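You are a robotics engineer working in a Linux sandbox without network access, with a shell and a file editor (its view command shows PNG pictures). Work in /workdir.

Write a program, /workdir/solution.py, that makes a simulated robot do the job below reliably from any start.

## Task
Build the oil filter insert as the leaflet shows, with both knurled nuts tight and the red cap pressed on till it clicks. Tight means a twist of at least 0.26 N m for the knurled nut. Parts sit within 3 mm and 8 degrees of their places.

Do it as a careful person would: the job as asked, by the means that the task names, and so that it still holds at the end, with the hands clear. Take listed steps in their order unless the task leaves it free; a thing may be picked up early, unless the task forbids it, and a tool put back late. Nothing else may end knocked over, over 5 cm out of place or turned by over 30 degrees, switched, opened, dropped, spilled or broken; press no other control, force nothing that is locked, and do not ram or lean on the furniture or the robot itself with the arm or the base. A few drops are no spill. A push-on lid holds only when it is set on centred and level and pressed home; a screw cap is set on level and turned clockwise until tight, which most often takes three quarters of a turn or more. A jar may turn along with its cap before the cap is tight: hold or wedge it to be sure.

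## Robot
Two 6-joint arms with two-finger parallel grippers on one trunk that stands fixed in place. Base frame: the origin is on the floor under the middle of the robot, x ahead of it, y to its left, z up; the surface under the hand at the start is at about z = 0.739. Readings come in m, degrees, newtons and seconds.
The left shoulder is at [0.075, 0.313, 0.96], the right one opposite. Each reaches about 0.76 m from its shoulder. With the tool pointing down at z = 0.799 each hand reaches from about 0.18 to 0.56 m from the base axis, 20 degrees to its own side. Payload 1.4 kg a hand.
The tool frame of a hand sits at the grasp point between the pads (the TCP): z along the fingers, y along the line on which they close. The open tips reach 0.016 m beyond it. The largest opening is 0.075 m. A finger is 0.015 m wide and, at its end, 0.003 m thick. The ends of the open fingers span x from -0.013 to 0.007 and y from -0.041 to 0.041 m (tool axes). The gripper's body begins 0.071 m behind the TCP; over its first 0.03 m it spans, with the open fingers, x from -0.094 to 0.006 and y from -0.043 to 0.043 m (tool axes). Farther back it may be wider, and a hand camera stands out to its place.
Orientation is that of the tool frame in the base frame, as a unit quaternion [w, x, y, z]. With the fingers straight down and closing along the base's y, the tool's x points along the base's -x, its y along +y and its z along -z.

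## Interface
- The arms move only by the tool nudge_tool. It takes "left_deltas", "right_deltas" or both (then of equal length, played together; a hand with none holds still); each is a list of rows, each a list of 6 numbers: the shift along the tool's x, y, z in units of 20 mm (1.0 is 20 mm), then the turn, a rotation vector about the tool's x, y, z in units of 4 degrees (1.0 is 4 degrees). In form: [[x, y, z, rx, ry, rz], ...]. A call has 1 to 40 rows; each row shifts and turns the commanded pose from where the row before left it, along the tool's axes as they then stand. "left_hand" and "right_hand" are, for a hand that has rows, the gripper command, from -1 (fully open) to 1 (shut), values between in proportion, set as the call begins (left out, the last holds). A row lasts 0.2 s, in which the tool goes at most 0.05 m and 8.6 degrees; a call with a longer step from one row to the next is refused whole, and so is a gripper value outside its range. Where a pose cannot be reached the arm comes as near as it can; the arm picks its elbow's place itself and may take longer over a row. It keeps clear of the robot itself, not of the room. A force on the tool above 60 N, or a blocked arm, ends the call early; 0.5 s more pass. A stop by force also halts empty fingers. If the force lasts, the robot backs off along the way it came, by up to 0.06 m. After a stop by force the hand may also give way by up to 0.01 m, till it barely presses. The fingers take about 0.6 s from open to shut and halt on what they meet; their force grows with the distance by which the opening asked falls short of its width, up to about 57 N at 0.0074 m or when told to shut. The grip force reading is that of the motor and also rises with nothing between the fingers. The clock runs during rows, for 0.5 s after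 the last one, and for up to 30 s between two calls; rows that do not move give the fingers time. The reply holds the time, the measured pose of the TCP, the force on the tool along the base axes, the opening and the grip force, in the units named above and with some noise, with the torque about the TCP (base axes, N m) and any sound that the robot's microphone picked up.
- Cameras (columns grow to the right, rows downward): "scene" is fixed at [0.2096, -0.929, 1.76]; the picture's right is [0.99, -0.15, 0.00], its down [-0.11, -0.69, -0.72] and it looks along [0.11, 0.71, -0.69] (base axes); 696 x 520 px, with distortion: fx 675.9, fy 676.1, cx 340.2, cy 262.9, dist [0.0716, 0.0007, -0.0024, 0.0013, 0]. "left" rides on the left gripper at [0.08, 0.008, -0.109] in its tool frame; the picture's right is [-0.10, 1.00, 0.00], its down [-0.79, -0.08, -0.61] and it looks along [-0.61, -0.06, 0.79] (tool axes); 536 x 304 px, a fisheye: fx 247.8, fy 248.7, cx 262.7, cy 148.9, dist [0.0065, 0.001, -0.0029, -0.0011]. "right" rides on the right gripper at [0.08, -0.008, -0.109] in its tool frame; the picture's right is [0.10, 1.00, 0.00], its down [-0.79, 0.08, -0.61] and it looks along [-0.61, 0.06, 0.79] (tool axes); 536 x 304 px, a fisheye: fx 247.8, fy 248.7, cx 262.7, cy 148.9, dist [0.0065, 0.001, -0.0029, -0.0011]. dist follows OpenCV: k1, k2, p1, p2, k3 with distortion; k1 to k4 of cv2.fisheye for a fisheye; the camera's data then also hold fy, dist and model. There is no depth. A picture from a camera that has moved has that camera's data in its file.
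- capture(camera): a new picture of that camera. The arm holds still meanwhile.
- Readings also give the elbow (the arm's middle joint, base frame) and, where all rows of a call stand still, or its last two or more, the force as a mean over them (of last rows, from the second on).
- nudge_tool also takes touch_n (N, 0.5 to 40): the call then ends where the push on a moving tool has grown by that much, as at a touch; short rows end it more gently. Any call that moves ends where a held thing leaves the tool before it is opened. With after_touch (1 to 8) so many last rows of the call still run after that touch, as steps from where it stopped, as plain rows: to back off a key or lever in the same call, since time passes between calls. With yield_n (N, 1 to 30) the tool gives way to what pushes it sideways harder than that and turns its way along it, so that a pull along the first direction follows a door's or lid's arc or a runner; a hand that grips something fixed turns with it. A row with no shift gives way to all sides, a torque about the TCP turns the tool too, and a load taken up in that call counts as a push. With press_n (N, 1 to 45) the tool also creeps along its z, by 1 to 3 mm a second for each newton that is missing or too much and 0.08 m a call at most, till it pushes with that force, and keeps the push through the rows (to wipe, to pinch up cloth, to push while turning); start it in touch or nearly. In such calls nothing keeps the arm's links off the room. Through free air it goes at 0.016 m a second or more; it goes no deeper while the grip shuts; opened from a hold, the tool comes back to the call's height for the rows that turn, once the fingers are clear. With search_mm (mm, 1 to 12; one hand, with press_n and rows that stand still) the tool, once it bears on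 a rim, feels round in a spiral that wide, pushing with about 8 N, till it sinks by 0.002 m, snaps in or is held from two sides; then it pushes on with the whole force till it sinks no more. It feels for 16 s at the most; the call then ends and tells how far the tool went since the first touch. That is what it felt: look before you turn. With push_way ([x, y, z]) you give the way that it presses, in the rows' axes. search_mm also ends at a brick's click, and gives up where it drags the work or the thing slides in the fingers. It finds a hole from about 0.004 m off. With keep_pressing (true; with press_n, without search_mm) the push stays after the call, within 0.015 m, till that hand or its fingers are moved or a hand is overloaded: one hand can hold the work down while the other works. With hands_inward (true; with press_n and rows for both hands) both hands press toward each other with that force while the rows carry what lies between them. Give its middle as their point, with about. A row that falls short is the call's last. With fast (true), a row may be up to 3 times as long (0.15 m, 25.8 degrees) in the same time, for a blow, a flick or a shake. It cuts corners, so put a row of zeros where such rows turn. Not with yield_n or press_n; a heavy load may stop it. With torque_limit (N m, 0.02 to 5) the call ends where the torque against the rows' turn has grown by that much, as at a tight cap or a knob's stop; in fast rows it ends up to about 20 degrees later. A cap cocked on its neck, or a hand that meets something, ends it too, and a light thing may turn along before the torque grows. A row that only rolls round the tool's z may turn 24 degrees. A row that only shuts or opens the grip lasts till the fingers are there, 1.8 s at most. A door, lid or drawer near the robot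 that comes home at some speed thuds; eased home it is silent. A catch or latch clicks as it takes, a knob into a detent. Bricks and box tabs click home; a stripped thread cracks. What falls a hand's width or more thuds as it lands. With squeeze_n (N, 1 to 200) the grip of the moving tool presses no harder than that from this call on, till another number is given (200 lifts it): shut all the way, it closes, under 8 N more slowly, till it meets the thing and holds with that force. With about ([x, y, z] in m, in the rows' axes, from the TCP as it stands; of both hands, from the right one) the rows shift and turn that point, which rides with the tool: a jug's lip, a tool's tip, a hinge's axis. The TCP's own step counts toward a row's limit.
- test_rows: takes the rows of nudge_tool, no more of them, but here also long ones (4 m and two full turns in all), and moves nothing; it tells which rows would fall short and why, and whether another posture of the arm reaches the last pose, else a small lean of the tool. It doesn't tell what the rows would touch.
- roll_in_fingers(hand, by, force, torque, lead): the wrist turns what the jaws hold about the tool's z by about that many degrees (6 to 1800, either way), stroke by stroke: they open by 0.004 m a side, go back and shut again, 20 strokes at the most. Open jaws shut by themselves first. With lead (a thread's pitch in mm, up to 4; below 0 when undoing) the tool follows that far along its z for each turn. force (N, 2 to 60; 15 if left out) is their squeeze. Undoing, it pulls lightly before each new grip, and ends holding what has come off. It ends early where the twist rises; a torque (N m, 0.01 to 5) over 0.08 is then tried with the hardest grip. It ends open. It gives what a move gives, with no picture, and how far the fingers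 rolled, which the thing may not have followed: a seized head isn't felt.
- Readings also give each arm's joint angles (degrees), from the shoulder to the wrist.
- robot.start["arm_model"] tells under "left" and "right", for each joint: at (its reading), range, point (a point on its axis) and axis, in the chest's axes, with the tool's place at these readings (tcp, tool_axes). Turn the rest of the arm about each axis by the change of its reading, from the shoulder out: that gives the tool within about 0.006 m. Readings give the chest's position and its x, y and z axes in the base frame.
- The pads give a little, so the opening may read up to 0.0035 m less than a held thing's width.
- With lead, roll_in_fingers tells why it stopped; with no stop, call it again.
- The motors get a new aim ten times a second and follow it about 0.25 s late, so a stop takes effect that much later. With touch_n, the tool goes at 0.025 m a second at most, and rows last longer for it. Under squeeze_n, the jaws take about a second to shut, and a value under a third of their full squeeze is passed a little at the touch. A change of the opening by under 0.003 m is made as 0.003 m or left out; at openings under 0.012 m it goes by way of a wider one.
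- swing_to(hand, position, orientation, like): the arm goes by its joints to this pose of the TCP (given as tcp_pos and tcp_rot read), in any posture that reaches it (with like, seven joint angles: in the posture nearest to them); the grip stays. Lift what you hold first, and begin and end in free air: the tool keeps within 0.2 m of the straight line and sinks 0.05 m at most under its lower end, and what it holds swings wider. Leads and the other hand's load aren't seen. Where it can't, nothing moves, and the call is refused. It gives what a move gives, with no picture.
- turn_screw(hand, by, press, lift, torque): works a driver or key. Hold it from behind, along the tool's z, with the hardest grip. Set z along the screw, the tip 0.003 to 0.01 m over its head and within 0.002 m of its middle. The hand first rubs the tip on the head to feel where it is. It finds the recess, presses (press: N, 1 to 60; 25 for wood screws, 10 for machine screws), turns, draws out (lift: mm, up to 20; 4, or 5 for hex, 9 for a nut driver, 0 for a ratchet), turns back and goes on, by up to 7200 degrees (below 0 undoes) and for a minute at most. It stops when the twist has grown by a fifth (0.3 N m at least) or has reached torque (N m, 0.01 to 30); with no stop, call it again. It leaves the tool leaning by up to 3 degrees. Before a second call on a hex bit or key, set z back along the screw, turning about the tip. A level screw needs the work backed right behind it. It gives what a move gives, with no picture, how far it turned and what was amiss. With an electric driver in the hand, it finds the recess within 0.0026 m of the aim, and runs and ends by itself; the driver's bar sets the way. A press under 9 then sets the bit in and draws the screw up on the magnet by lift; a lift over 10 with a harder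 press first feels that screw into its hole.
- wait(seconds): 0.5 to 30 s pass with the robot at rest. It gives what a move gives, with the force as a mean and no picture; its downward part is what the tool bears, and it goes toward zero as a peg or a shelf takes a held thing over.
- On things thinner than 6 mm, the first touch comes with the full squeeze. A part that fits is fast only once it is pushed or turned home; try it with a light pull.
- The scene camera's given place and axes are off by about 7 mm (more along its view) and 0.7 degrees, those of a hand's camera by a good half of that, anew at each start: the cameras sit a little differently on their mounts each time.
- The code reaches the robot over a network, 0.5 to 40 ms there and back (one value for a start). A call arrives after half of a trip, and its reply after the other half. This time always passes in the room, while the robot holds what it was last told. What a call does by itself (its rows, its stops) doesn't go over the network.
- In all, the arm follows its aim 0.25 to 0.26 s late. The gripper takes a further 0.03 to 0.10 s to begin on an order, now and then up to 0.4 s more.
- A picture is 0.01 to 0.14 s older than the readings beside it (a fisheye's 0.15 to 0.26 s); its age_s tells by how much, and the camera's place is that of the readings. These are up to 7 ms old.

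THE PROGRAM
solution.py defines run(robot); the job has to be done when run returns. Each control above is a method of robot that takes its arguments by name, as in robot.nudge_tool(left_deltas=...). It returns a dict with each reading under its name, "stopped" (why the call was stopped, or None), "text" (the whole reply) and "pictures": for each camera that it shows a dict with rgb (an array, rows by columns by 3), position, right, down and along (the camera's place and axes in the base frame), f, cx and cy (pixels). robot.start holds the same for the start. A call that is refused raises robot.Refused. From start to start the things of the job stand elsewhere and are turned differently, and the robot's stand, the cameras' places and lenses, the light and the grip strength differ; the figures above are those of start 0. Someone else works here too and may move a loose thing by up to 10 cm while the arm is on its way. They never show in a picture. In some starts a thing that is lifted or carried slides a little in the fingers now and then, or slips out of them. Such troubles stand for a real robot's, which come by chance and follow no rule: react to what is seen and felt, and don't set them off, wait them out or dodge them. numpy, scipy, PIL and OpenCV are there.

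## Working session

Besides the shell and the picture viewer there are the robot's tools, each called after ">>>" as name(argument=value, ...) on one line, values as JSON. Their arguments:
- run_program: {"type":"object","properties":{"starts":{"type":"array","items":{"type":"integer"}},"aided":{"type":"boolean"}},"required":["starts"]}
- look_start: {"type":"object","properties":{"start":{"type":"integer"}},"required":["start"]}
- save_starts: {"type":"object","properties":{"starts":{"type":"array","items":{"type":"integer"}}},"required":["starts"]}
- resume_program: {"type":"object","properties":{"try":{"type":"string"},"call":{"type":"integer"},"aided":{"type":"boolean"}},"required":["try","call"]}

Start 0 reads:
clock: 0.0
left_tcp_pos: [0.2366, 0.4836, 1.0283]
left_tcp_rot: [-0.002, -0.002, 1.0, 0.006]
left_ft_force: [-0.8, 0.0, -0.2]
left_ft_torque: [0.01, 0.01, 0.04]
left_width: 0.0749
left_finger_force: 0.2
left_joint angles: [-39.4, 3.8, 0.0, 89.6, 86.3, 90.6, -39.2]
left_elbow: [0.089, 0.3239, 1.2231]
right_tcp_pos: [0.3967, -0.2997, 0.8832]
right_tcp_rot: [-0.004, -0.002, 1.0, -0.002]
right_ft_force: [-0.1, 0.2, -1.0]
right_ft_torque: [0.01, -0.01, 0.0]
right_width: 0.0749
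right_finger_force: 0.0
right_joint angles: [0.2, 27.2, 0.0, 93.1, 60.2, 90.2, -0.1]
right_elbow: [0.201, -0.3001, 1.1949]
chest position: [-0.0002, -0.0002, 0.96]
chest axes: [[1.0, 0.0, 0.0], [0.0, 1.0, 0.0], [0.0, 0.0, 1.0]]
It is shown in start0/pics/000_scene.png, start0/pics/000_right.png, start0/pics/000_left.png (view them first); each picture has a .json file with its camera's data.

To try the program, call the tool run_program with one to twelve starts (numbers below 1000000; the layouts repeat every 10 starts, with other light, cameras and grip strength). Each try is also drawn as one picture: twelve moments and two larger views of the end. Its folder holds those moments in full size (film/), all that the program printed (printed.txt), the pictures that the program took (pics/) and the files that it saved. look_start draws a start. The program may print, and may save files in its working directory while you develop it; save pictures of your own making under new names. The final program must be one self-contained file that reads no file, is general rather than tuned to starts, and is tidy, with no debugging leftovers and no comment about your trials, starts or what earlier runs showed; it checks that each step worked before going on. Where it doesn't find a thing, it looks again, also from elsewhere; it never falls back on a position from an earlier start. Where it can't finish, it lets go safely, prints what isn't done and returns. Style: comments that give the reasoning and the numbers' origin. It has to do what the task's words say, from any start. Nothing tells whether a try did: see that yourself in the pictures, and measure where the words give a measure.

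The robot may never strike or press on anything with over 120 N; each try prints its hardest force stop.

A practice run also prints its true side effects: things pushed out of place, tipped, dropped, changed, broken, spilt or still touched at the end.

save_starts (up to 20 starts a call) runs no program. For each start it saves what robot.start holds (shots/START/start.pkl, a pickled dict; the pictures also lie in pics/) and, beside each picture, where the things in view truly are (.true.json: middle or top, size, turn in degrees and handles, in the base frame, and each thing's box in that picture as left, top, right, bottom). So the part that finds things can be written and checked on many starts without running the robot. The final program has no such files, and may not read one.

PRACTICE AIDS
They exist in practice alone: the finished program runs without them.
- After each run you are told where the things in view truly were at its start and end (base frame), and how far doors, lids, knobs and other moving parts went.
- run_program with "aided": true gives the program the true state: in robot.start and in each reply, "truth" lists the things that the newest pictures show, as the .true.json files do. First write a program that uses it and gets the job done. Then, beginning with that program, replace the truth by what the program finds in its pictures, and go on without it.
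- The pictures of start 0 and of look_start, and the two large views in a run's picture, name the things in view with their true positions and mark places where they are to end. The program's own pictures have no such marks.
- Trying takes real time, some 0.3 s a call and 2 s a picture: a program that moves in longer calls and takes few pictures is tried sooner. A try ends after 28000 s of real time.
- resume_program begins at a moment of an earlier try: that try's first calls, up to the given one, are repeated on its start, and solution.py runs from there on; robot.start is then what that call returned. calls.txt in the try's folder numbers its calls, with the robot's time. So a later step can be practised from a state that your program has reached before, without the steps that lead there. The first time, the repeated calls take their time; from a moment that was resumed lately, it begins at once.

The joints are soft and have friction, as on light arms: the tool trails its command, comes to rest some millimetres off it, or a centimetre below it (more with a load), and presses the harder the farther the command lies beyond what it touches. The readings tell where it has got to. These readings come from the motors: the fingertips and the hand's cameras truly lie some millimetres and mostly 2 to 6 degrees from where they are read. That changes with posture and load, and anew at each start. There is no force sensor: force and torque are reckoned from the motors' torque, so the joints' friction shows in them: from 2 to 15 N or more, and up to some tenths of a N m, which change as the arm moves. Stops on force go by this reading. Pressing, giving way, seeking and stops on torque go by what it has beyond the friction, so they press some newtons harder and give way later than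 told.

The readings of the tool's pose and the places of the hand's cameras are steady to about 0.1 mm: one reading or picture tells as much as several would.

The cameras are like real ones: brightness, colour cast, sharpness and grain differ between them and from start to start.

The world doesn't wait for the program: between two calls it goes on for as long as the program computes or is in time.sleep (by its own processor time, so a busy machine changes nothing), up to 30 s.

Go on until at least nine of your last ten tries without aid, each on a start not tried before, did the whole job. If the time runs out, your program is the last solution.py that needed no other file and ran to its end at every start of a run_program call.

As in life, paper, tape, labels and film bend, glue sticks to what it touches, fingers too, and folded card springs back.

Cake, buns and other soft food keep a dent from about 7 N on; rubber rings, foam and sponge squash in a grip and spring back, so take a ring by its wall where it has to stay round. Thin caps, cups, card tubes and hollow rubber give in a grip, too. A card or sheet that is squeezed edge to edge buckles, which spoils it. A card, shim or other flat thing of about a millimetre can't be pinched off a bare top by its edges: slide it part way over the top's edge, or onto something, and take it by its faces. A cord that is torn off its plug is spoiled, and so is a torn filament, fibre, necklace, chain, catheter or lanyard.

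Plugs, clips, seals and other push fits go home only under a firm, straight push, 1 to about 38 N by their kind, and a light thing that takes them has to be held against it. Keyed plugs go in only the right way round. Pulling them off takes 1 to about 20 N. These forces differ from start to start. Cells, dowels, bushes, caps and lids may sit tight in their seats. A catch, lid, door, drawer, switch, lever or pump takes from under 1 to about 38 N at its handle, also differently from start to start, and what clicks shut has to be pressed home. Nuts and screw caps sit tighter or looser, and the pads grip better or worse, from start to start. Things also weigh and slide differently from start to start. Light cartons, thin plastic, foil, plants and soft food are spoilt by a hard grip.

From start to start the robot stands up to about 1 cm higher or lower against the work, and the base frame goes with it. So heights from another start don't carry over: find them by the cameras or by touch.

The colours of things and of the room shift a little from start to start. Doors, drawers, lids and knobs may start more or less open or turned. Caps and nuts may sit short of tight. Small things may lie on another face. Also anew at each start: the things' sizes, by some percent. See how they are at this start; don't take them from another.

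```bash
cd /workdir; ls -laR . | head -50; cat start0/pics/*.json; nproc; free -g; python3 -c "import cv2, scipy, numpy; print(cv2.__version__, scipy.__version__, numpy.__version__)"
```

```text
.:
total 16
drwxr-xr-x  4 agent agent 4096 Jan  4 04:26 .
drwxr-xr-x 22 root  root  4096 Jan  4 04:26 ..
drwxr-xr-x  2 agent agent 4096 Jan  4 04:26 pics
drwxr-xr-x  3 agent agent 4096 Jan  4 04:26 start0

./pics:
total 8
drwxr-xr-x 2 agent agent 4096 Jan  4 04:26 .
drwxr-xr-x 4 agent agent 4096 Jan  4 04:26 ..

./start0:
total 12
drwxr-xr-x 3 agent agent 4096 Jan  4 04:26 .
drwxr-xr-x 4 agent agent 4096 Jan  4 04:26 ..
drwxr-xr-x 2 agent agent 4096 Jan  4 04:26 pics

./start0/pics:
total 1112
drwxr-xr-x 2 agent agent   4096 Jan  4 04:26 .
drwxr-xr-x 3 agent agent   4096 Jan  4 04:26 ..
-rw-r--r-- 1 agent agent    273 Jan  1  1970 000_left.json
-rw-r--r-- 1 agent agent 281364 Jan  1  1970 000_left.png
-rw-r--r-- 1 agent agent    275 Jan  1  1970 000_right.json
-rw-r--r-- 1 agent agent 242798 Jan  1  1970 000_right.png
-rw-r--r-- 1 agent agent    273 Jan  1  1970 000_scene.json
-rw-r--r-- 1 agent agent 587819 Jan  1  1970 000_scene.png
{"position": [0.1569, 0.4904, 1.1387], "right": [0.0947, 0.9954, 0.01], "down": [0.7893, -0.0811, 0.6087], "along": [0.6068, -0.0497, -0.7934], "f": 247.8, "cx": 262.7, "cy": 148.9, "fy": 248.7, "dist": [0.0065, 0.001, -0.0029, -0.0011], "model": "fisheye", "age_s": 0.218}{"position": [0.3181, -0.3072, 0.9936], "right": [-0.1016, 0.9948, -0.0051], "down": [0.7918, 0.0839, 0.605], "along": [0.6023, 0.0575, -0.7963], "f": 247.8, "cx": 262.7, "cy": 148.9, "fy": 248.7, "dist": [0.0065, 0.001, -0.0029, -0.0011], "model": "fisheye", "age_s": 0.208}{"position": [0.2096, -0.929, 1.76], "right": [0.9881, -0.1539, 0.0], "down": [-0.1067, -0.6851, -0.7206], "along":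 [0.1109, 0.712, -0.6933], "f": 675.9, "cx": 340.2, "cy": 262.9, "fy": 676.1, "dist": [0.0716, 0.0007, -0.0024, 0.0013, 0], "model": "radial", "age_s": 0.067}2
               total        used        free      shared  buff/cache   available
Mem:               3           0           3           0           0           3
Swap:              0           0           0
4.12.0 1.16.1 2.3.5
```

View /workdir/start0/pics/000_scene.png

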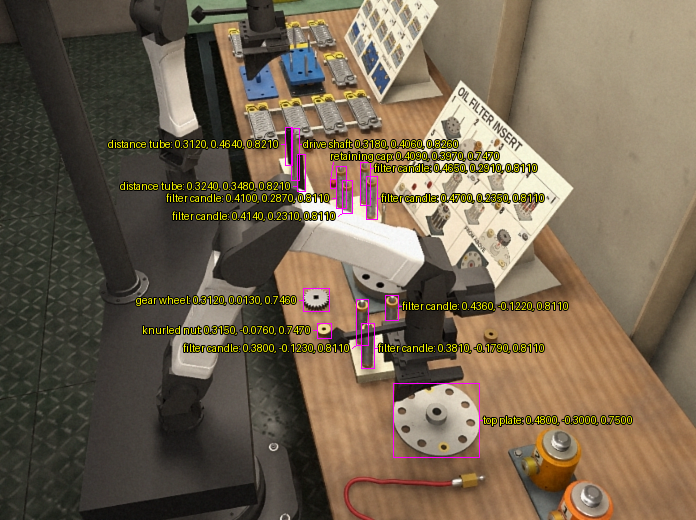

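View /workdir/start0/pics/000_right.png

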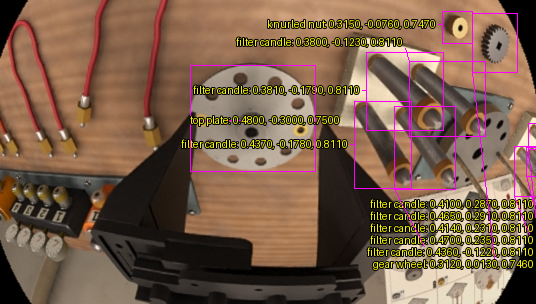

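View /workdir/start0/pics/000_left.png

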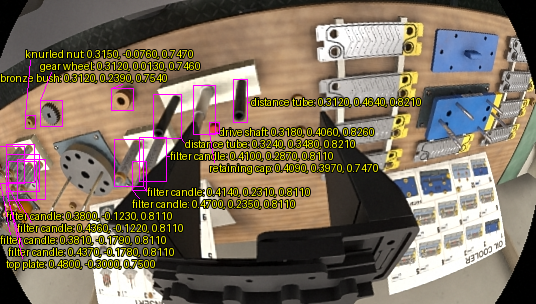

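>>> save_starts(starts=[0,1,2,3,4,5,6,7,8,9,10,11,12,13,14,15,16,17,18,19])

```text
shots/0: start.pkl, pics/000_scene.true.json, pics/000_right.true.json, pics/000_left.true.json
shots/1: start.pkl, pics/000_scene.true.json, pics/000_right.true.json, pics/000_left.true.json
shots/2: start.pkl, pics/000_scene.true.json, pics/000_right.true.json, pics/000_left.true.json
shots/3: start.pkl, pics/000_scene.true.json, pics/000_right.true.json, pics/000_left.true.json
shots/4: start.pkl, pics/000_scene.true.json, pics/000_right.true.json, pics/000_left.true.json
shots/5: start.pkl, pics/000_scene.true.json, pics/000_right.true.json, pics/000_left.true.json
shots/6: start.pkl, pics/000_scene.true.json, pics/000_right.true.json, pics/000_left.true.json
shots/7: start.pkl, pics/000_scene.true.json, pics/000_right.true.json, pics/000_left.true.json
shots/8: start.pkl, pics/000_scene.true.json, pics/000_right.true.json, pics/000_left.true.json
shots/9: start.pkl, pics/000_scene.true.json, pics/000_right.true.json, pics/000_left.true.json
shots/10: start.pkl, pics/000_scene.true.json, pics/000_right.true.json, pics/000_left.true.json
shots/11: start.pkl, pics/000_scene.true.json, pics/000_right.true.json, pics/000_left.true.json
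shots/12: start.pkl, pics/000_scene.true.json, pics/000_right.true.json, pics/000_left.true.json
shots/13: start.pkl, pics/000_scene.true.json, pics/000_right.true.json, pics/000_left.true.json
shots/14: start.pkl, pics/000_scene.true.json, pics/000_right.true.json, pics/000_left.true.json
shots/15: start.pkl, pics/000_scene.true.json, pics/000_right.true.json, pics/000_left.true.json
shots/16: start.pkl, pics/000_scene.true.json, pics/000_right.true.json, pics/000_left.true.json
shots/17: start.pkl, pics/000_scene.true.json, pics/000_right.true.json, pics/000_left.true.json
shots/18: start.pkl, pics/000_scene.true.json, pics/000_right.true.json, pics/000_left.true.json
shots/19: start.pkl, pics/000_scene.true.json, pics/000_right.true.json, pics/000_left.true.json
```

>>> look_start(start=1)

```text
clock: 0.0
left_tcp_pos: [0.2472, 0.4802, 1.0247]
left_tcp_rot: [0.0, 0.0, 1.0, 0.008]
left_ft_force: [-0.3, 0.7, 0.5]
left_ft_torque: [0.02, -0.02, -0.03]
left_width: 0.075
left_finger_force: 0.1
left_joint angles: [-37.5, 4.8, 0.0, 89.4, 85.2, 90.7, -37.5]
left_elbow: [0.093, 0.3259, 1.223]
right_tcp_pos: [0.2752, -0.4451, 1.0234]
right_tcp_rot: [0.001, 0.001, 1.0, -0.008]
right_ft_force: [-0.2, 0.9, 0.6]
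right_ft_torque: [0.01, 0.01, 0.04]
right_width: 0.075
right_finger_force: 0.1
right_joint angles: [-28.9, 5.6, 0.0, 88.8, 85.0, 90.7, -28.8]
right_elbow: [0.1001, -0.3221, 1.2231]
chest position: [-0.0002, -0.0, 0.9601]
chest axes: [[1.0, 0.0002, 0.0], [-0.0002, 1.0, 0.0], [0.0, 0.0, 1.0]]
pictures: runs/002_start1/pics/000_scene.png, runs/002_start1/pics/000_right.png, runs/002_start1/pics/000_left.png
```

```bash
cd /workdir; ls -R shots/0; for c in scene right left; do echo $c; python3 -c "
import json
d=json.load(open('shots/0/pics/000_$c.true.json'))
print(type(d))
for t in (d if isinstance(d,list) else d.items()): print(t)
"; done; python3 -c "
import pickle
d=pickle.load(open('shots/0/start.pkl','rb'))
for k,v in d.items():
    if k=='pictures':
        for c,p in v.items(): print(c,{kk:(vv.shape if kk=='rgb' else vv) for kk,vv in p.items()})
    else: print(k,v)
"
```

```text
shots/0:
pics
start.pkl

shots/0/pics:
000_left.json
000_left.png
000_left.true.json
000_right.json
000_right.png
000_right.true.json
000_scene.json
000_scene.png
000_scene.true.json
scene
<class 'dict'>
('time_s', 0.0)
('things', [{'name': 'filter candle', 'centre': [0.41, 0.287, 0.811], 'size': [0.022, 0.022, 0.127], 'yaw': -86.0, 'tilt': 0, 'foot_top_z': [0.747, 0.874], 'box': [336, 166, 346, 208]}, {'name': 'filter candle', 'centre': [0.465, 0.291, 0.811], 'size': [0.022, 0.022, 0.127], 'yaw': -86.0, 'tilt': 0, 'foot_top_z': [0.747, 0.874], 'box': [360, 162, 370, 205]}, {'name': 'filter candle', 'centre': [0.414, 0.231, 0.811], 'size': [0.022, 0.022, 0.127], 'yaw': -86.0, 'tilt': 0, 'foot_top_z': [0.747, 0.874], 'box': [342, 180, 352, 213]}, {'name': 'filter candle', 'centre': [0.47, 0.235, 0.811], 'size': [0.022, 0.022, 0.127], 'yaw': -86.0, 'tilt': 0, 'foot_top_z': [0.747, 0.874], 'box':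 [366, 176, 377, 219]}, {'name': 'filter candle', 'centre': [0.38, -0.123, 0.811], 'size': [0.022, 0.022, 0.127], 'yaw': -89.0, 'tilt': 0, 'foot_top_z': [0.747, 0.874], 'box': [356, 299, 368, 345]}, {'name': 'filter candle', 'centre': [0.436, -0.122, 0.811], 'size': [0.022, 0.022, 0.127], 'yaw': -89.0, 'tilt': 0, 'foot_top_z': [0.747, 0.874], 'box': [385, 295, 398, 320]}, {'name': 'filter candle', 'centre': [0.381, -0.179, 0.811], 'size': [0.022, 0.022, 0.127], 'yaw': -89.0, 'tilt': 0, 'foot_top_z': [0.747, 0.874], 'box': [361, 323, 374, 368]}, {'name': 'filter candle', 'centre': [0.437, -0.178, 0.811], 'size': [0.022, 0.022, 0.127], 'yaw': -89.0, 'tilt': 0, 'foot_top_z': [0.747, 0.874]}, {'name': 'distance tube', 'centre': [0.312, 0.464, 0.821], 'size': [0.016, 0.016, 0.1], 'yaw': -84.0, 'tilt': 0, 'foot_top_z': [0.771, 0.872], 'box': [285, 127, 292, 165]}, {'name': 'distance tube', 'centre': [0.324, 0.348, 0.821], 'size': [0.016, 0.016, 0.1], 'yaw': -84.0, 'tilt': 0, 'foot_top_z': [0.771, 0.872], 'box': [297, 154, 305, 191]}, {'name': 'bronze bush', 'centre': [0.312, 0.239, 0.754], 'size': [0.036, 0.036, 0.029], 'yaw': -147.0, 'tilt': 0, 'foot_top_z': [0.739, 0.768]}, {'name': 'drive shaft', 'centre': [0.318, 0.406, 0.826], 'size': [0.024, 0.024, 0.161], 'yaw': -84.0, 'tilt': 0, 'foot_top_z': [0.745, 0.906], 'box': [291, 128, 299, 180]}, {'name': 'top plate', 'centre': [0.48, -0.3, 0.75], 'size': [0.15, 0.15, 0.022], 'yaw': -93.0, 'tilt': 0, 'foot_top_z': [0.739, 0.761], 'box': [393, 383, 479, 457]}, {'name': 'gear wheel', 'centre': [0.312, 0.013, 0.746], 'size': [0.054, 0.054, 0.014], 'yaw': 176.0, 'tilt': 0, 'foot_top_z': [0.739, 0.753], 'box': [303, 288, 329, 311]}, {'name': 'retaining cap', 'centre': [0.409, 0.397, 0.747], 'size': [0.018, 0.018, 0.015], 'yaw': -70.0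, 'tilt': 0, 'foot_top_z': [0.739, 0.754], 'box': [330, 179, 336, 188]}, {'name': 'knurled nut', 'centre': [0.315, -0.076, 0.747], 'size': [0.026, 0.026, 0.016], 'yaw': -8.0, 'tilt': 0, 'foot_top_z': [0.739, 0.755], 'box': [317, 323, 331, 338]}])
right
<class 'dict'>
('time_s', 0.0)
('things', [{'name': 'filter candle', 'centre': [0.41, 0.287, 0.811], 'size': [0.022, 0.022, 0.127], 'yaw': -86.0, 'tilt': 0, 'foot_top_z': [0.747, 0.874], 'box': [539, 125, 544, 134]}, {'name': 'filter candle', 'centre': [0.465, 0.291, 0.811], 'size': [0.022, 0.022, 0.127], 'yaw': -86.0, 'tilt': 0, 'foot_top_z': [0.747, 0.874], 'box': [526, 147, 544, 176]}, {'name': 'filter candle', 'centre': [0.414, 0.231, 0.811], 'size': [0.022, 0.022, 0.127], 'yaw': -86.0, 'tilt': 0, 'foot_top_z': [0.747, 0.874], 'box': [528, 123, 544, 149]}, {'name': 'filter candle', 'centre': [0.47, 0.235, 0.811], 'size': [0.022, 0.022, 0.127], 'yaw': -86.0, 'tilt': 0, 'foot_top_z': [0.747, 0.874], 'box': [514, 146, 544, 196]}, {'name': 'filter candle', 'centre': [0.38, -0.123, 0.811], 'size': [0.022, 0.022, 0.127], 'yaw': -89.0, 'tilt': 0, 'foot_top_z': [0.747, 0.874], 'box': [409, 61, 485, 136]}, {'name': 'filter candle', 'centre': [0.436, -0.122, 0.811], 'size': [0.022, 0.022, 0.127], 'yaw': -89.0, 'tilt': 0, 'foot_top_z': [0.747, 0.874], 'box': [394, 106, 455, 189]}, {'name': 'filter candle', 'centre': [0.381, -0.179, 0.811], 'size': [0.022, 0.022, 0.127], 'yaw': -89.0, 'tilt': 0, 'foot_top_z': [0.747, 0.874], 'box': [366, 52, 443, 130]}, {'name': 'filter candle', 'centre': [0.437, -0.178, 0.811], 'size': [0.022, 0.022, 0.127], 'yaw': -89.0, 'tilt': 0, 'foot_top_z': [0.747, 0.874], 'box': [354, 101, 411, 188]}, {'name': 'distance tube', 'centre': [0.312, 0.464, 0.821], 'size': [0.016, 0.016, 0.1], 'yaw': -84.0, 'tilt':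 0, 'foot_top_z': [0.771, 0.872]}, {'name': 'distance tube', 'centre': [0.324, 0.348, 0.821], 'size': [0.016, 0.016, 0.1], 'yaw': -84.0, 'tilt': 0, 'foot_top_z': [0.771, 0.872]}, {'name': 'bronze bush', 'centre': [0.312, 0.239, 0.754], 'size': [0.036, 0.036, 0.029], 'yaw': -147.0, 'tilt': 0, 'foot_top_z': [0.739, 0.768]}, {'name': 'drive shaft', 'centre': [0.318, 0.406, 0.826], 'size': [0.024, 0.024, 0.161], 'yaw': -84.0, 'tilt': 0, 'foot_top_z': [0.745, 0.906]}, {'name': 'top plate', 'centre': [0.48, -0.3, 0.75], 'size': [0.15, 0.15, 0.022], 'yaw': -93.0, 'tilt': 0, 'foot_top_z': [0.739, 0.761], 'box': [190, 65, 315, 171]}, {'name': 'gear wheel', 'centre': [0.312, 0.013, 0.746], 'size': [0.054, 0.054, 0.014], 'yaw': 176.0, 'tilt': 0, 'foot_top_z': [0.739, 0.753], 'box': [472, 13, 517, 72]}, {'name': 'retaining cap', 'centre': [0.409, 0.397, 0.747], 'size': [0.018, 0.018, 0.015], 'yaw': -70.0, 'tilt': 0, 'foot_top_z': [0.739, 0.754]}, {'name': 'knurled nut', 'centre': [0.315, -0.076, 0.747], 'size': [0.026, 0.026, 0.016], 'yaw': -8.0, 'tilt': 0, 'foot_top_z': [0.739, 0.755], 'box': [442, 11, 472, 43]}])
left
<class 'dict'>
('time_s', 0.0)
('things', [{'name': 'filter candle', 'centre': [0.41, 0.287, 0.811], 'size': [0.022, 0.022, 0.127], 'yaw': -86.0, 'tilt': 0, 'foot_top_z': [0.747, 0.874], 'box': [139, 137, 166, 181]}, {'name': 'filter candle', 'centre': [0.465, 0.291, 0.811], 'size': [0.022, 0.022, 0.127], 'yaw': -86.0, 'tilt': 0, 'foot_top_z': [0.747, 0.874]}, {'name': 'filter candle', 'centre': [0.414, 0.231, 0.811], 'size': [0.022, 0.022, 0.127], 'yaw': -86.0, 'tilt': 0, 'foot_top_z': [0.747, 0.874], 'box': [114, 139, 143, 186]}, {'name': 'filter candle', 'centre': [0.47, 0.235, 0.811], 'size': [0.022, 0.022, 0.127], 'yaw': -86.0, 'tilt': 0, 'foot_top_z': [0.747, 0.874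], 'box': [132, 161, 146, 190]}, {'name': 'filter candle', 'centre': [0.38, -0.123, 0.811], 'size': [0.022, 0.022, 0.127], 'yaw': -89.0, 'tilt': 0, 'foot_top_z': [0.747, 0.874], 'box': [6, 144, 34, 182]}, {'name': 'filter candle', 'centre': [0.436, -0.122, 0.811], 'size': [0.022, 0.022, 0.127], 'yaw': -89.0, 'tilt': 0, 'foot_top_z': [0.747, 0.874], 'box': [17, 159, 45, 199]}, {'name': 'filter candle', 'centre': [0.381, -0.179, 0.811], 'size': [0.022, 0.022, 0.127], 'yaw': -89.0, 'tilt': 0, 'foot_top_z': [0.747, 0.874], 'box': [-3, 146, 24, 183]}, {'name': 'filter candle', 'centre': [0.437, -0.178, 0.811], 'size': [0.022, 0.022, 0.127], 'yaw': -89.0, 'tilt': 0, 'foot_top_z': [0.747, 0.874], 'box': [8, 161, 36, 200]}, {'name': 'distance tube', 'centre': [0.312, 0.464, 0.821], 'size': [0.016, 0.016, 0.1], 'yaw': -84.0, 'tilt': 0, 'foot_top_z': [0.771, 0.872], 'box': [233, 79, 247, 122]}, {'name': 'distance tube', 'centre': [0.324, 0.348, 0.821], 'size': [0.016, 0.016, 0.1], 'yaw': -84.0, 'tilt': 0, 'foot_top_z': [0.771, 0.872], 'box': [153, 94, 181, 138]}, {'name': 'bronze bush', 'centre': [0.312, 0.239, 0.754], 'size': [0.036, 0.036, 0.029], 'yaw': -147.0, 'tilt': 0, 'foot_top_z': [0.739, 0.768], 'box': [111, 88, 133, 110]}, {'name': 'drive shaft', 'centre': [0.318, 0.406, 0.826], 'size': [0.024, 0.024, 0.161], 'yaw': -84.0, 'tilt': 0, 'foot_top_z': [0.745, 0.906], 'box': [193, 85, 215, 134]}, {'name': 'top plate', 'centre': [0.48, -0.3, 0.75], 'size': [0.15, 0.15, 0.022], 'yaw': -93.0, 'tilt': 0, 'foot_top_z': [0.739, 0.761], 'box': [6, 154, 39, 191]}, {'name': 'gear wheel', 'centre': [0.312, 0.013, 0.746], 'size': [0.054, 0.054, 0.014], 'yaw': 176.0, 'tilt': 0, 'foot_top_z': [0.739, 0.753], 'box': [40, 100, 62, 126]}, {'name': 'retaining cap', 'centre': [0.409, 0.397, 0.747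], 'size': [0.018, 0.018, 0.015], 'yaw': -70.0, 'tilt': 0, 'foot_top_z': [0.739, 0.754], 'box': [209, 122, 219, 133]}, {'name': 'knurled nut', 'centre': [0.315, -0.076, 0.747], 'size': [0.026, 0.026, 0.016], 'yaw': -8.0, 'tilt': 0, 'foot_top_z': [0.739, 0.755], 'box': [25, 115, 35, 128]}])
stopped None
text clock: 0.0
left_tcp_pos: [0.2366, 0.4836, 1.0283]
left_tcp_rot: [-0.002, -0.002, 1.0, 0.006]
left_ft_force: [-0.8, 0.0, -0.2]
left_ft_torque: [0.01, 0.01, 0.04]
left_width: 0.0749
left_finger_force: 0.2
left_joint angles: [-39.4, 3.8, 0.0, 89.6, 86.3, 90.6, -39.2]
left_elbow: [0.089, 0.3239, 1.2231]
right_tcp_pos: [0.3967, -0.2997, 0.8832]
right_tcp_rot: [-0.004, -0.002, 1.0, -0.002]
right_ft_force: [-0.1, 0.2, -1.0]
right_ft_torque: [0.01, -0.01, 0.0]
right_width: 0.0749
right_finger_force: 0.0
right_joint angles: [0.2, 27.2, 0.0, 93.1, 60.2, 90.2, -0.1]
right_elbow: [0.201, -0.3001, 1.1949]
chest position: [-0.0002, -0.0002, 0.96]
chest axes: [[1.0, 0.0, 0.0], [0.0, 1.0, 0.0], [0.0, 0.0, 1.0]]
clock 0.0
left_tcp_pos [0.2366, 0.4836, 1.0283]
left_tcp_rot [-0.002, -0.002, 1.0, 0.006]
left_ft_force [-0.8, 0.0, -0.2]
left_ft_torque [0.01, 0.01, 0.04]
left_width 0.0749
left_finger_force 0.2
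left_joint angles [-39.4, 3.8, 0.0, 89.6, 86.3, 90.6, -39.2]
left_elbow [0.089, 0.3239, 1.2231]
right_tcp_pos [0.3967, -0.2997, 0.8832]
right_tcp_rot [-0.004, -0.002, 1.0, -0.002]
right_ft_force [-0.1, 0.2, -1.0]
right_ft_torque [0.01, -0.01, 0.0]
right_width 0.0749
right_finger_force 0.0
right_joint angles [0.2, 27.2, 0.0, 93.1, 60.2, 90.2, -0.1]
right_elbow [0.201, -0.3001, 1.1949]
chest position [-0.0002, -0.0002, 0.96]
chest axes [[1.0, 0.0, 0.0], [0.0, 1.0, 0.0], [0.0, 0.0, 1.0]]
scene {'position': array([ 0.2096, -0.929 ,  1.76  ]), 'right': array([ 0.9881, -0.1539,  0.    ]), 'down': array([-0.1067, -0.6851, -0.7206]), 'along': array([ 0.1109,  0.712 , -0.6933]), 'f': 675.9, 'cx': 340.2, 'cy': 262.9, 'fy': 676.1, 'dist': array([ 0.0716,  0.0007, -0.0024,  0.0013,  0.    ]), 'model': 'radial', 'age_s': 0.067, 'rgb': (520, 696, 3)}
right {'position': array([ 0.3181, -0.3072,  0.9936]), 'right': array([-0.1016,  0.9948, -0.0051]), 'down': array([0.7918, 0.0839, 0.605 ]), 'along': array([ 0.6023,  0.0575, -0.7963]), 'f': 247.8, 'cx': 262.7, 'cy': 148.9, 'fy': 248.7, 'dist': array([ 0.0065,  0.001 , -0.0029, -0.0011]), 'model': 'fisheye', 'age_s': 0.208, 'rgb': (304, 536, 3)}
left {'position': array([0.1569, 0.4904, 1.1387]), 'right': array([0.0947, 0.9954, 0.01  ]), 'down': array([ 0.7893, -0.0811,  0.6087]), 'along': array([ 0.6068, -0.0497, -0.7934]), 'f': 247.8, 'cx': 262.7, 'cy': 148.9, 'fy': 248.7, 'dist': array([ 0.0065,  0.001 , -0.0029, -0.0011]), 'model': 'fisheye', 'age_s': 0.218, 'rgb': (304, 536, 3)}
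arm_model {'left': {'at': [-39.39, 3.82, 0.0, 89.61, 86.25, 90.64, -39.23], 'range': [[-148.0, 173.0], [-88.0, 118.0], [0.0, 0.0], [2.0, 175.0], [-88.0, 88.0], [2.0, 178.0], [-118.0, 118.0]], 'point': [[0.06, 0.3, -0.0409], [0.0755, 0.3127, 0.0], [0.0755, 0.3127, 0.0], [0.0891, 0.3238, 0.2634], [0.2808, 0.4813, 0.3087], [0.3117, 0.5067, 0.2349], [0.2811, 0.482, 0.1994]], 'axis': [[0.0, 0.0, -1.0], [-0.6346, 0.7729, 0.0], [0.0, 0.0, 0.0], [-0.6346, 0.7729, 0.0], [-0.6346, 0.7729, 0.0], [0.7728, 0.6346, 0.0056], [0.0027, -0.0122, 0.9999]], 'slides': [False, False, False, False, False, False, False], 'tcp': [0.2367, 0.4835, 0.0685], 'tool_axes': [[-1.0, -0.0028, 0.0027], [-0.0027, 0.9999, 0.0122], [-0.0027, 0.0122, -0.9999]]}, 'right': {'at': [0.16, 27.21, 0.0, 93.07, 60.16, 90.24, -0.07], 'range': [[-148.0, 173.0], [-88.0, 118.0], [0.0, 0.0], [2.0, 175.0], [-88.0, 88.0], [2.0, 178.0], [-118.0, 118.0]], 'point': [[0.06, -0.3, -0.0409], [0.08, -0.2999, 0.0], [0.08, -0.2999, 0.0], [0.2007, -0.2996, 0.2348], [0.4426, -0.2989, 0.1631], [0.4815, -0.2988, 0.0888], [0.4417, -0.2991, 0.0538]], 'axis': [[0.0, 0.0, 1.0], [-0.0027, 1.0, 0.0], [0.0, 0.0, 0.0], [-0.0027, 1.0, 0.0], [-0.0027, 1.0, 0.0], [-1.0, -0.0027, 0.0077], [-0.0077, -0.0041, -1.0]], 'slides': [False, False, False, False, False, False, False], 'tcp': [0.3967, -0.2998, -0.0769], 'tool_axes': [[-1.0, -0.004, 0.0077], [-0.004, 1.0, -0.0041], [-0.0077, -0.0041, -1.0]]}}
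```

View /workdir/runs/002_start1/pics/000_scene.png

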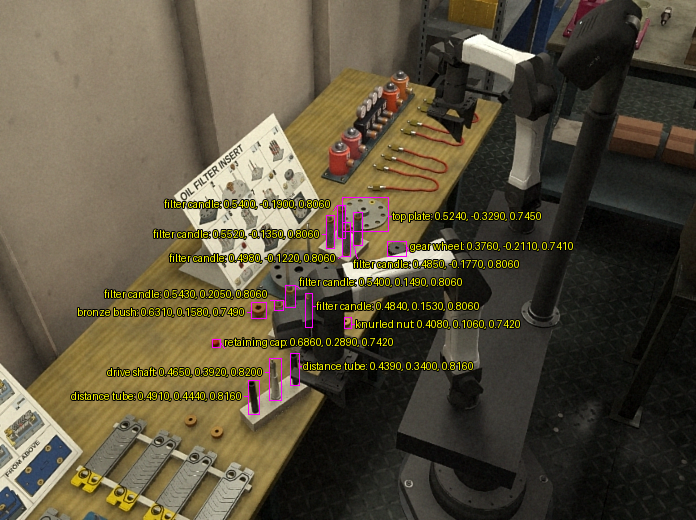

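```bash
cd /workdir; mkdir -p tmp; python3 -c "
import pickle, numpy as np, cv2
ims=[]
for s in range(20):
    d=pickle.load(open(f'shots/{s}/start.pkl','rb'))
    p=d['pictures']['scene']
    print(s,p['position'],p['along'],p['f'],p['rgb'].shape, d['left_tcp_pos'], d['right_tcp_pos'], d['pictures']['left']['f'], d['pictures']['left']['rgb'].shape)
    ims.append(p['rgb'][:,:,::-1])
for k in range(3):
    l=ims[4*k:4*k+4]
    cv2.imwrite(f'tmp/m{k}.png',np.vstack([np.hstack(l[:2]),np.hstack(l[2:])]))
"
```

```text
0 [ 0.2096 -0.929   1.76  ] [ 0.1109  0.712  -0.6933] 675.9 (520, 696, 3) [0.2366, 0.4836, 1.0283] [0.3967, -0.2997, 0.8832] 247.8 (304, 536, 3)
1 [-0.0223  1.1942  2.0827] [ 0.2777 -0.6655 -0.6928] 691.0 (520, 696, 3) [0.2472, 0.4802, 1.0247] [0.2752, -0.4451, 1.0234] 247.8 (304, 536, 3)
2 [ 0.2702 -0.7415  1.9858] [ 0.135   0.5892 -0.7966] 691.0 (520, 696, 3) [0.239, 0.4872, 1.0252] [0.2814, -0.4353, 1.0218] 247.8 (304, 536, 3)
3 [ 0.0566 -0.2921  1.6923] [ 0.374   0.4314 -0.821 ] 616.0 (520, 696, 3) [0.2145, 0.5062, 1.022] [0.3976, -0.298, 0.8833] 247.8 (304, 536, 3)
4 [0.2085 1.086  1.6016] [ 0.1358 -0.8061 -0.576 ] 691.0 (520, 696, 3) [0.3063, 0.3002, 1.0259] [0.251, -0.1082, 1.0262] 247.8 (304, 536, 3)
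5 [0.1382 0.1596 1.8359] [ 0.2779 -0.0821 -0.9571] 592.8 (520, 696, 3) [0.2427, 0.4862, 1.0264] [0.3974, -0.3018, 0.883] 247.8 (304, 536, 3)
6 [0.2651 0.5469 1.7233] [ 0.2463 -0.5184 -0.8189] 546.9 (520, 696, 3) [0.2529, 0.4757, 1.0277] [0.3979, -0.2999, 0.883] 247.8 (304, 536, 3)
7 [0.0704 0.498  1.7106] [ 0.3432 -0.3796 -0.8592] 500.5 (520, 696, 3) [0.2277, 0.496, 1.0323] [0.3977, -0.302, 0.8833] 247.8 (304, 536, 3)
8 [0.1567 0.5908 1.6545] [ 0.2867 -0.4773 -0.8306] 526.8 (520, 696, 3) [0.2497, 0.4727, 1.0269] [0.3972, -0.2996, 0.8831] 247.8 (304, 536, 3)
9 [ 0.28   -0.1449  1.8636] [ 0.2487  0.1364 -0.9589] 649.2 (520, 696, 3) [0.2567, 0.4655, 1.0296] [0.3976, -0.2993, 0.8831] 247.8 (304, 536, 3)
10 [-0.0026  0.7545  1.4025] [ 0.4154 -0.6959 -0.5858] 578.2 (520, 696, 3) [0.2921, 0.1598, 1.03] [0.3967, -0.302, 0.8831] 247.8 (304, 536, 3)
11 [-0.1027 -0.6474  1.9446] [ 0.3734  0.4878 -0.789 ] 691.0 (520, 696, 3) [0.2475, 0.4808, 1.0247] [0.2749, -0.4452, 1.0237] 247.8 (304, 536, 3)
12 [0.1879 0.1359 1.8316] [ 0.2776 -0.0456 -0.9596] 668.1 (520, 696, 3) [0.2349, 0.4855, 1.0241] [0.3975, -0.2996, 0.8832] 247.8 (304, 536, 3)
13 [-0.0957  1.0926  1.6493] [ 0.3901 -0.6493 -0.6529] 691.0 (520, 696, 3) [0.3099, 0.2447, 1.0214] [0.3981, -0.298, 0.8829] 247.8 (304, 536, 3)
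14 [0.1753 0.2529 1.8223] [ 0.175  -0.2299 -0.9573] 626.5 (520, 696, 3) [0.2728, 0.4476, 1.024] [0.2955, -0.1531, 1.0262] 247.8 (304, 536, 3)
15 [-0.0662 -0.788   1.8102] [ 0.3468  0.5868 -0.7317] 691.0 (520, 696, 3) [0.282, 0.1824, 1.0276] [0.2792, -0.4386, 1.026] 247.8 (304, 536, 3)
16 [0.1253 0.4664 1.7328] [ 0.3357 -0.4711 -0.8157] 578.0 (520, 696, 3) [0.2533, 0.4762, 1.0281] [0.27, -0.4501, 1.027] 247.8 (304, 536, 3)
17 [ 0.2979 -0.5143  1.6603] [ 0.1183  0.5638 -0.8174] 439.8 (520, 696, 3) [0.306, 0.2494, 1.0328] [0.398, -0.2989, 0.8829] 247.8 (304, 536, 3)
18 [0.2042 0.6346 1.632 ] [ 0.2845 -0.5967 -0.7503] 575.2 (520, 696, 3) [0.2516, 0.4758, 1.0277] [0.2707, -0.449, 1.025] 247.8 (304, 536, 3)
19 [ 0.2213 -0.5126  1.7277] [ 0.2969  0.4829 -0.8238] 557.0 (520, 696, 3) [0.2571, 0.4655, 1.0306] [0.2637, -0.4577, 1.0287] 247.8 (304, 536, 3)
```

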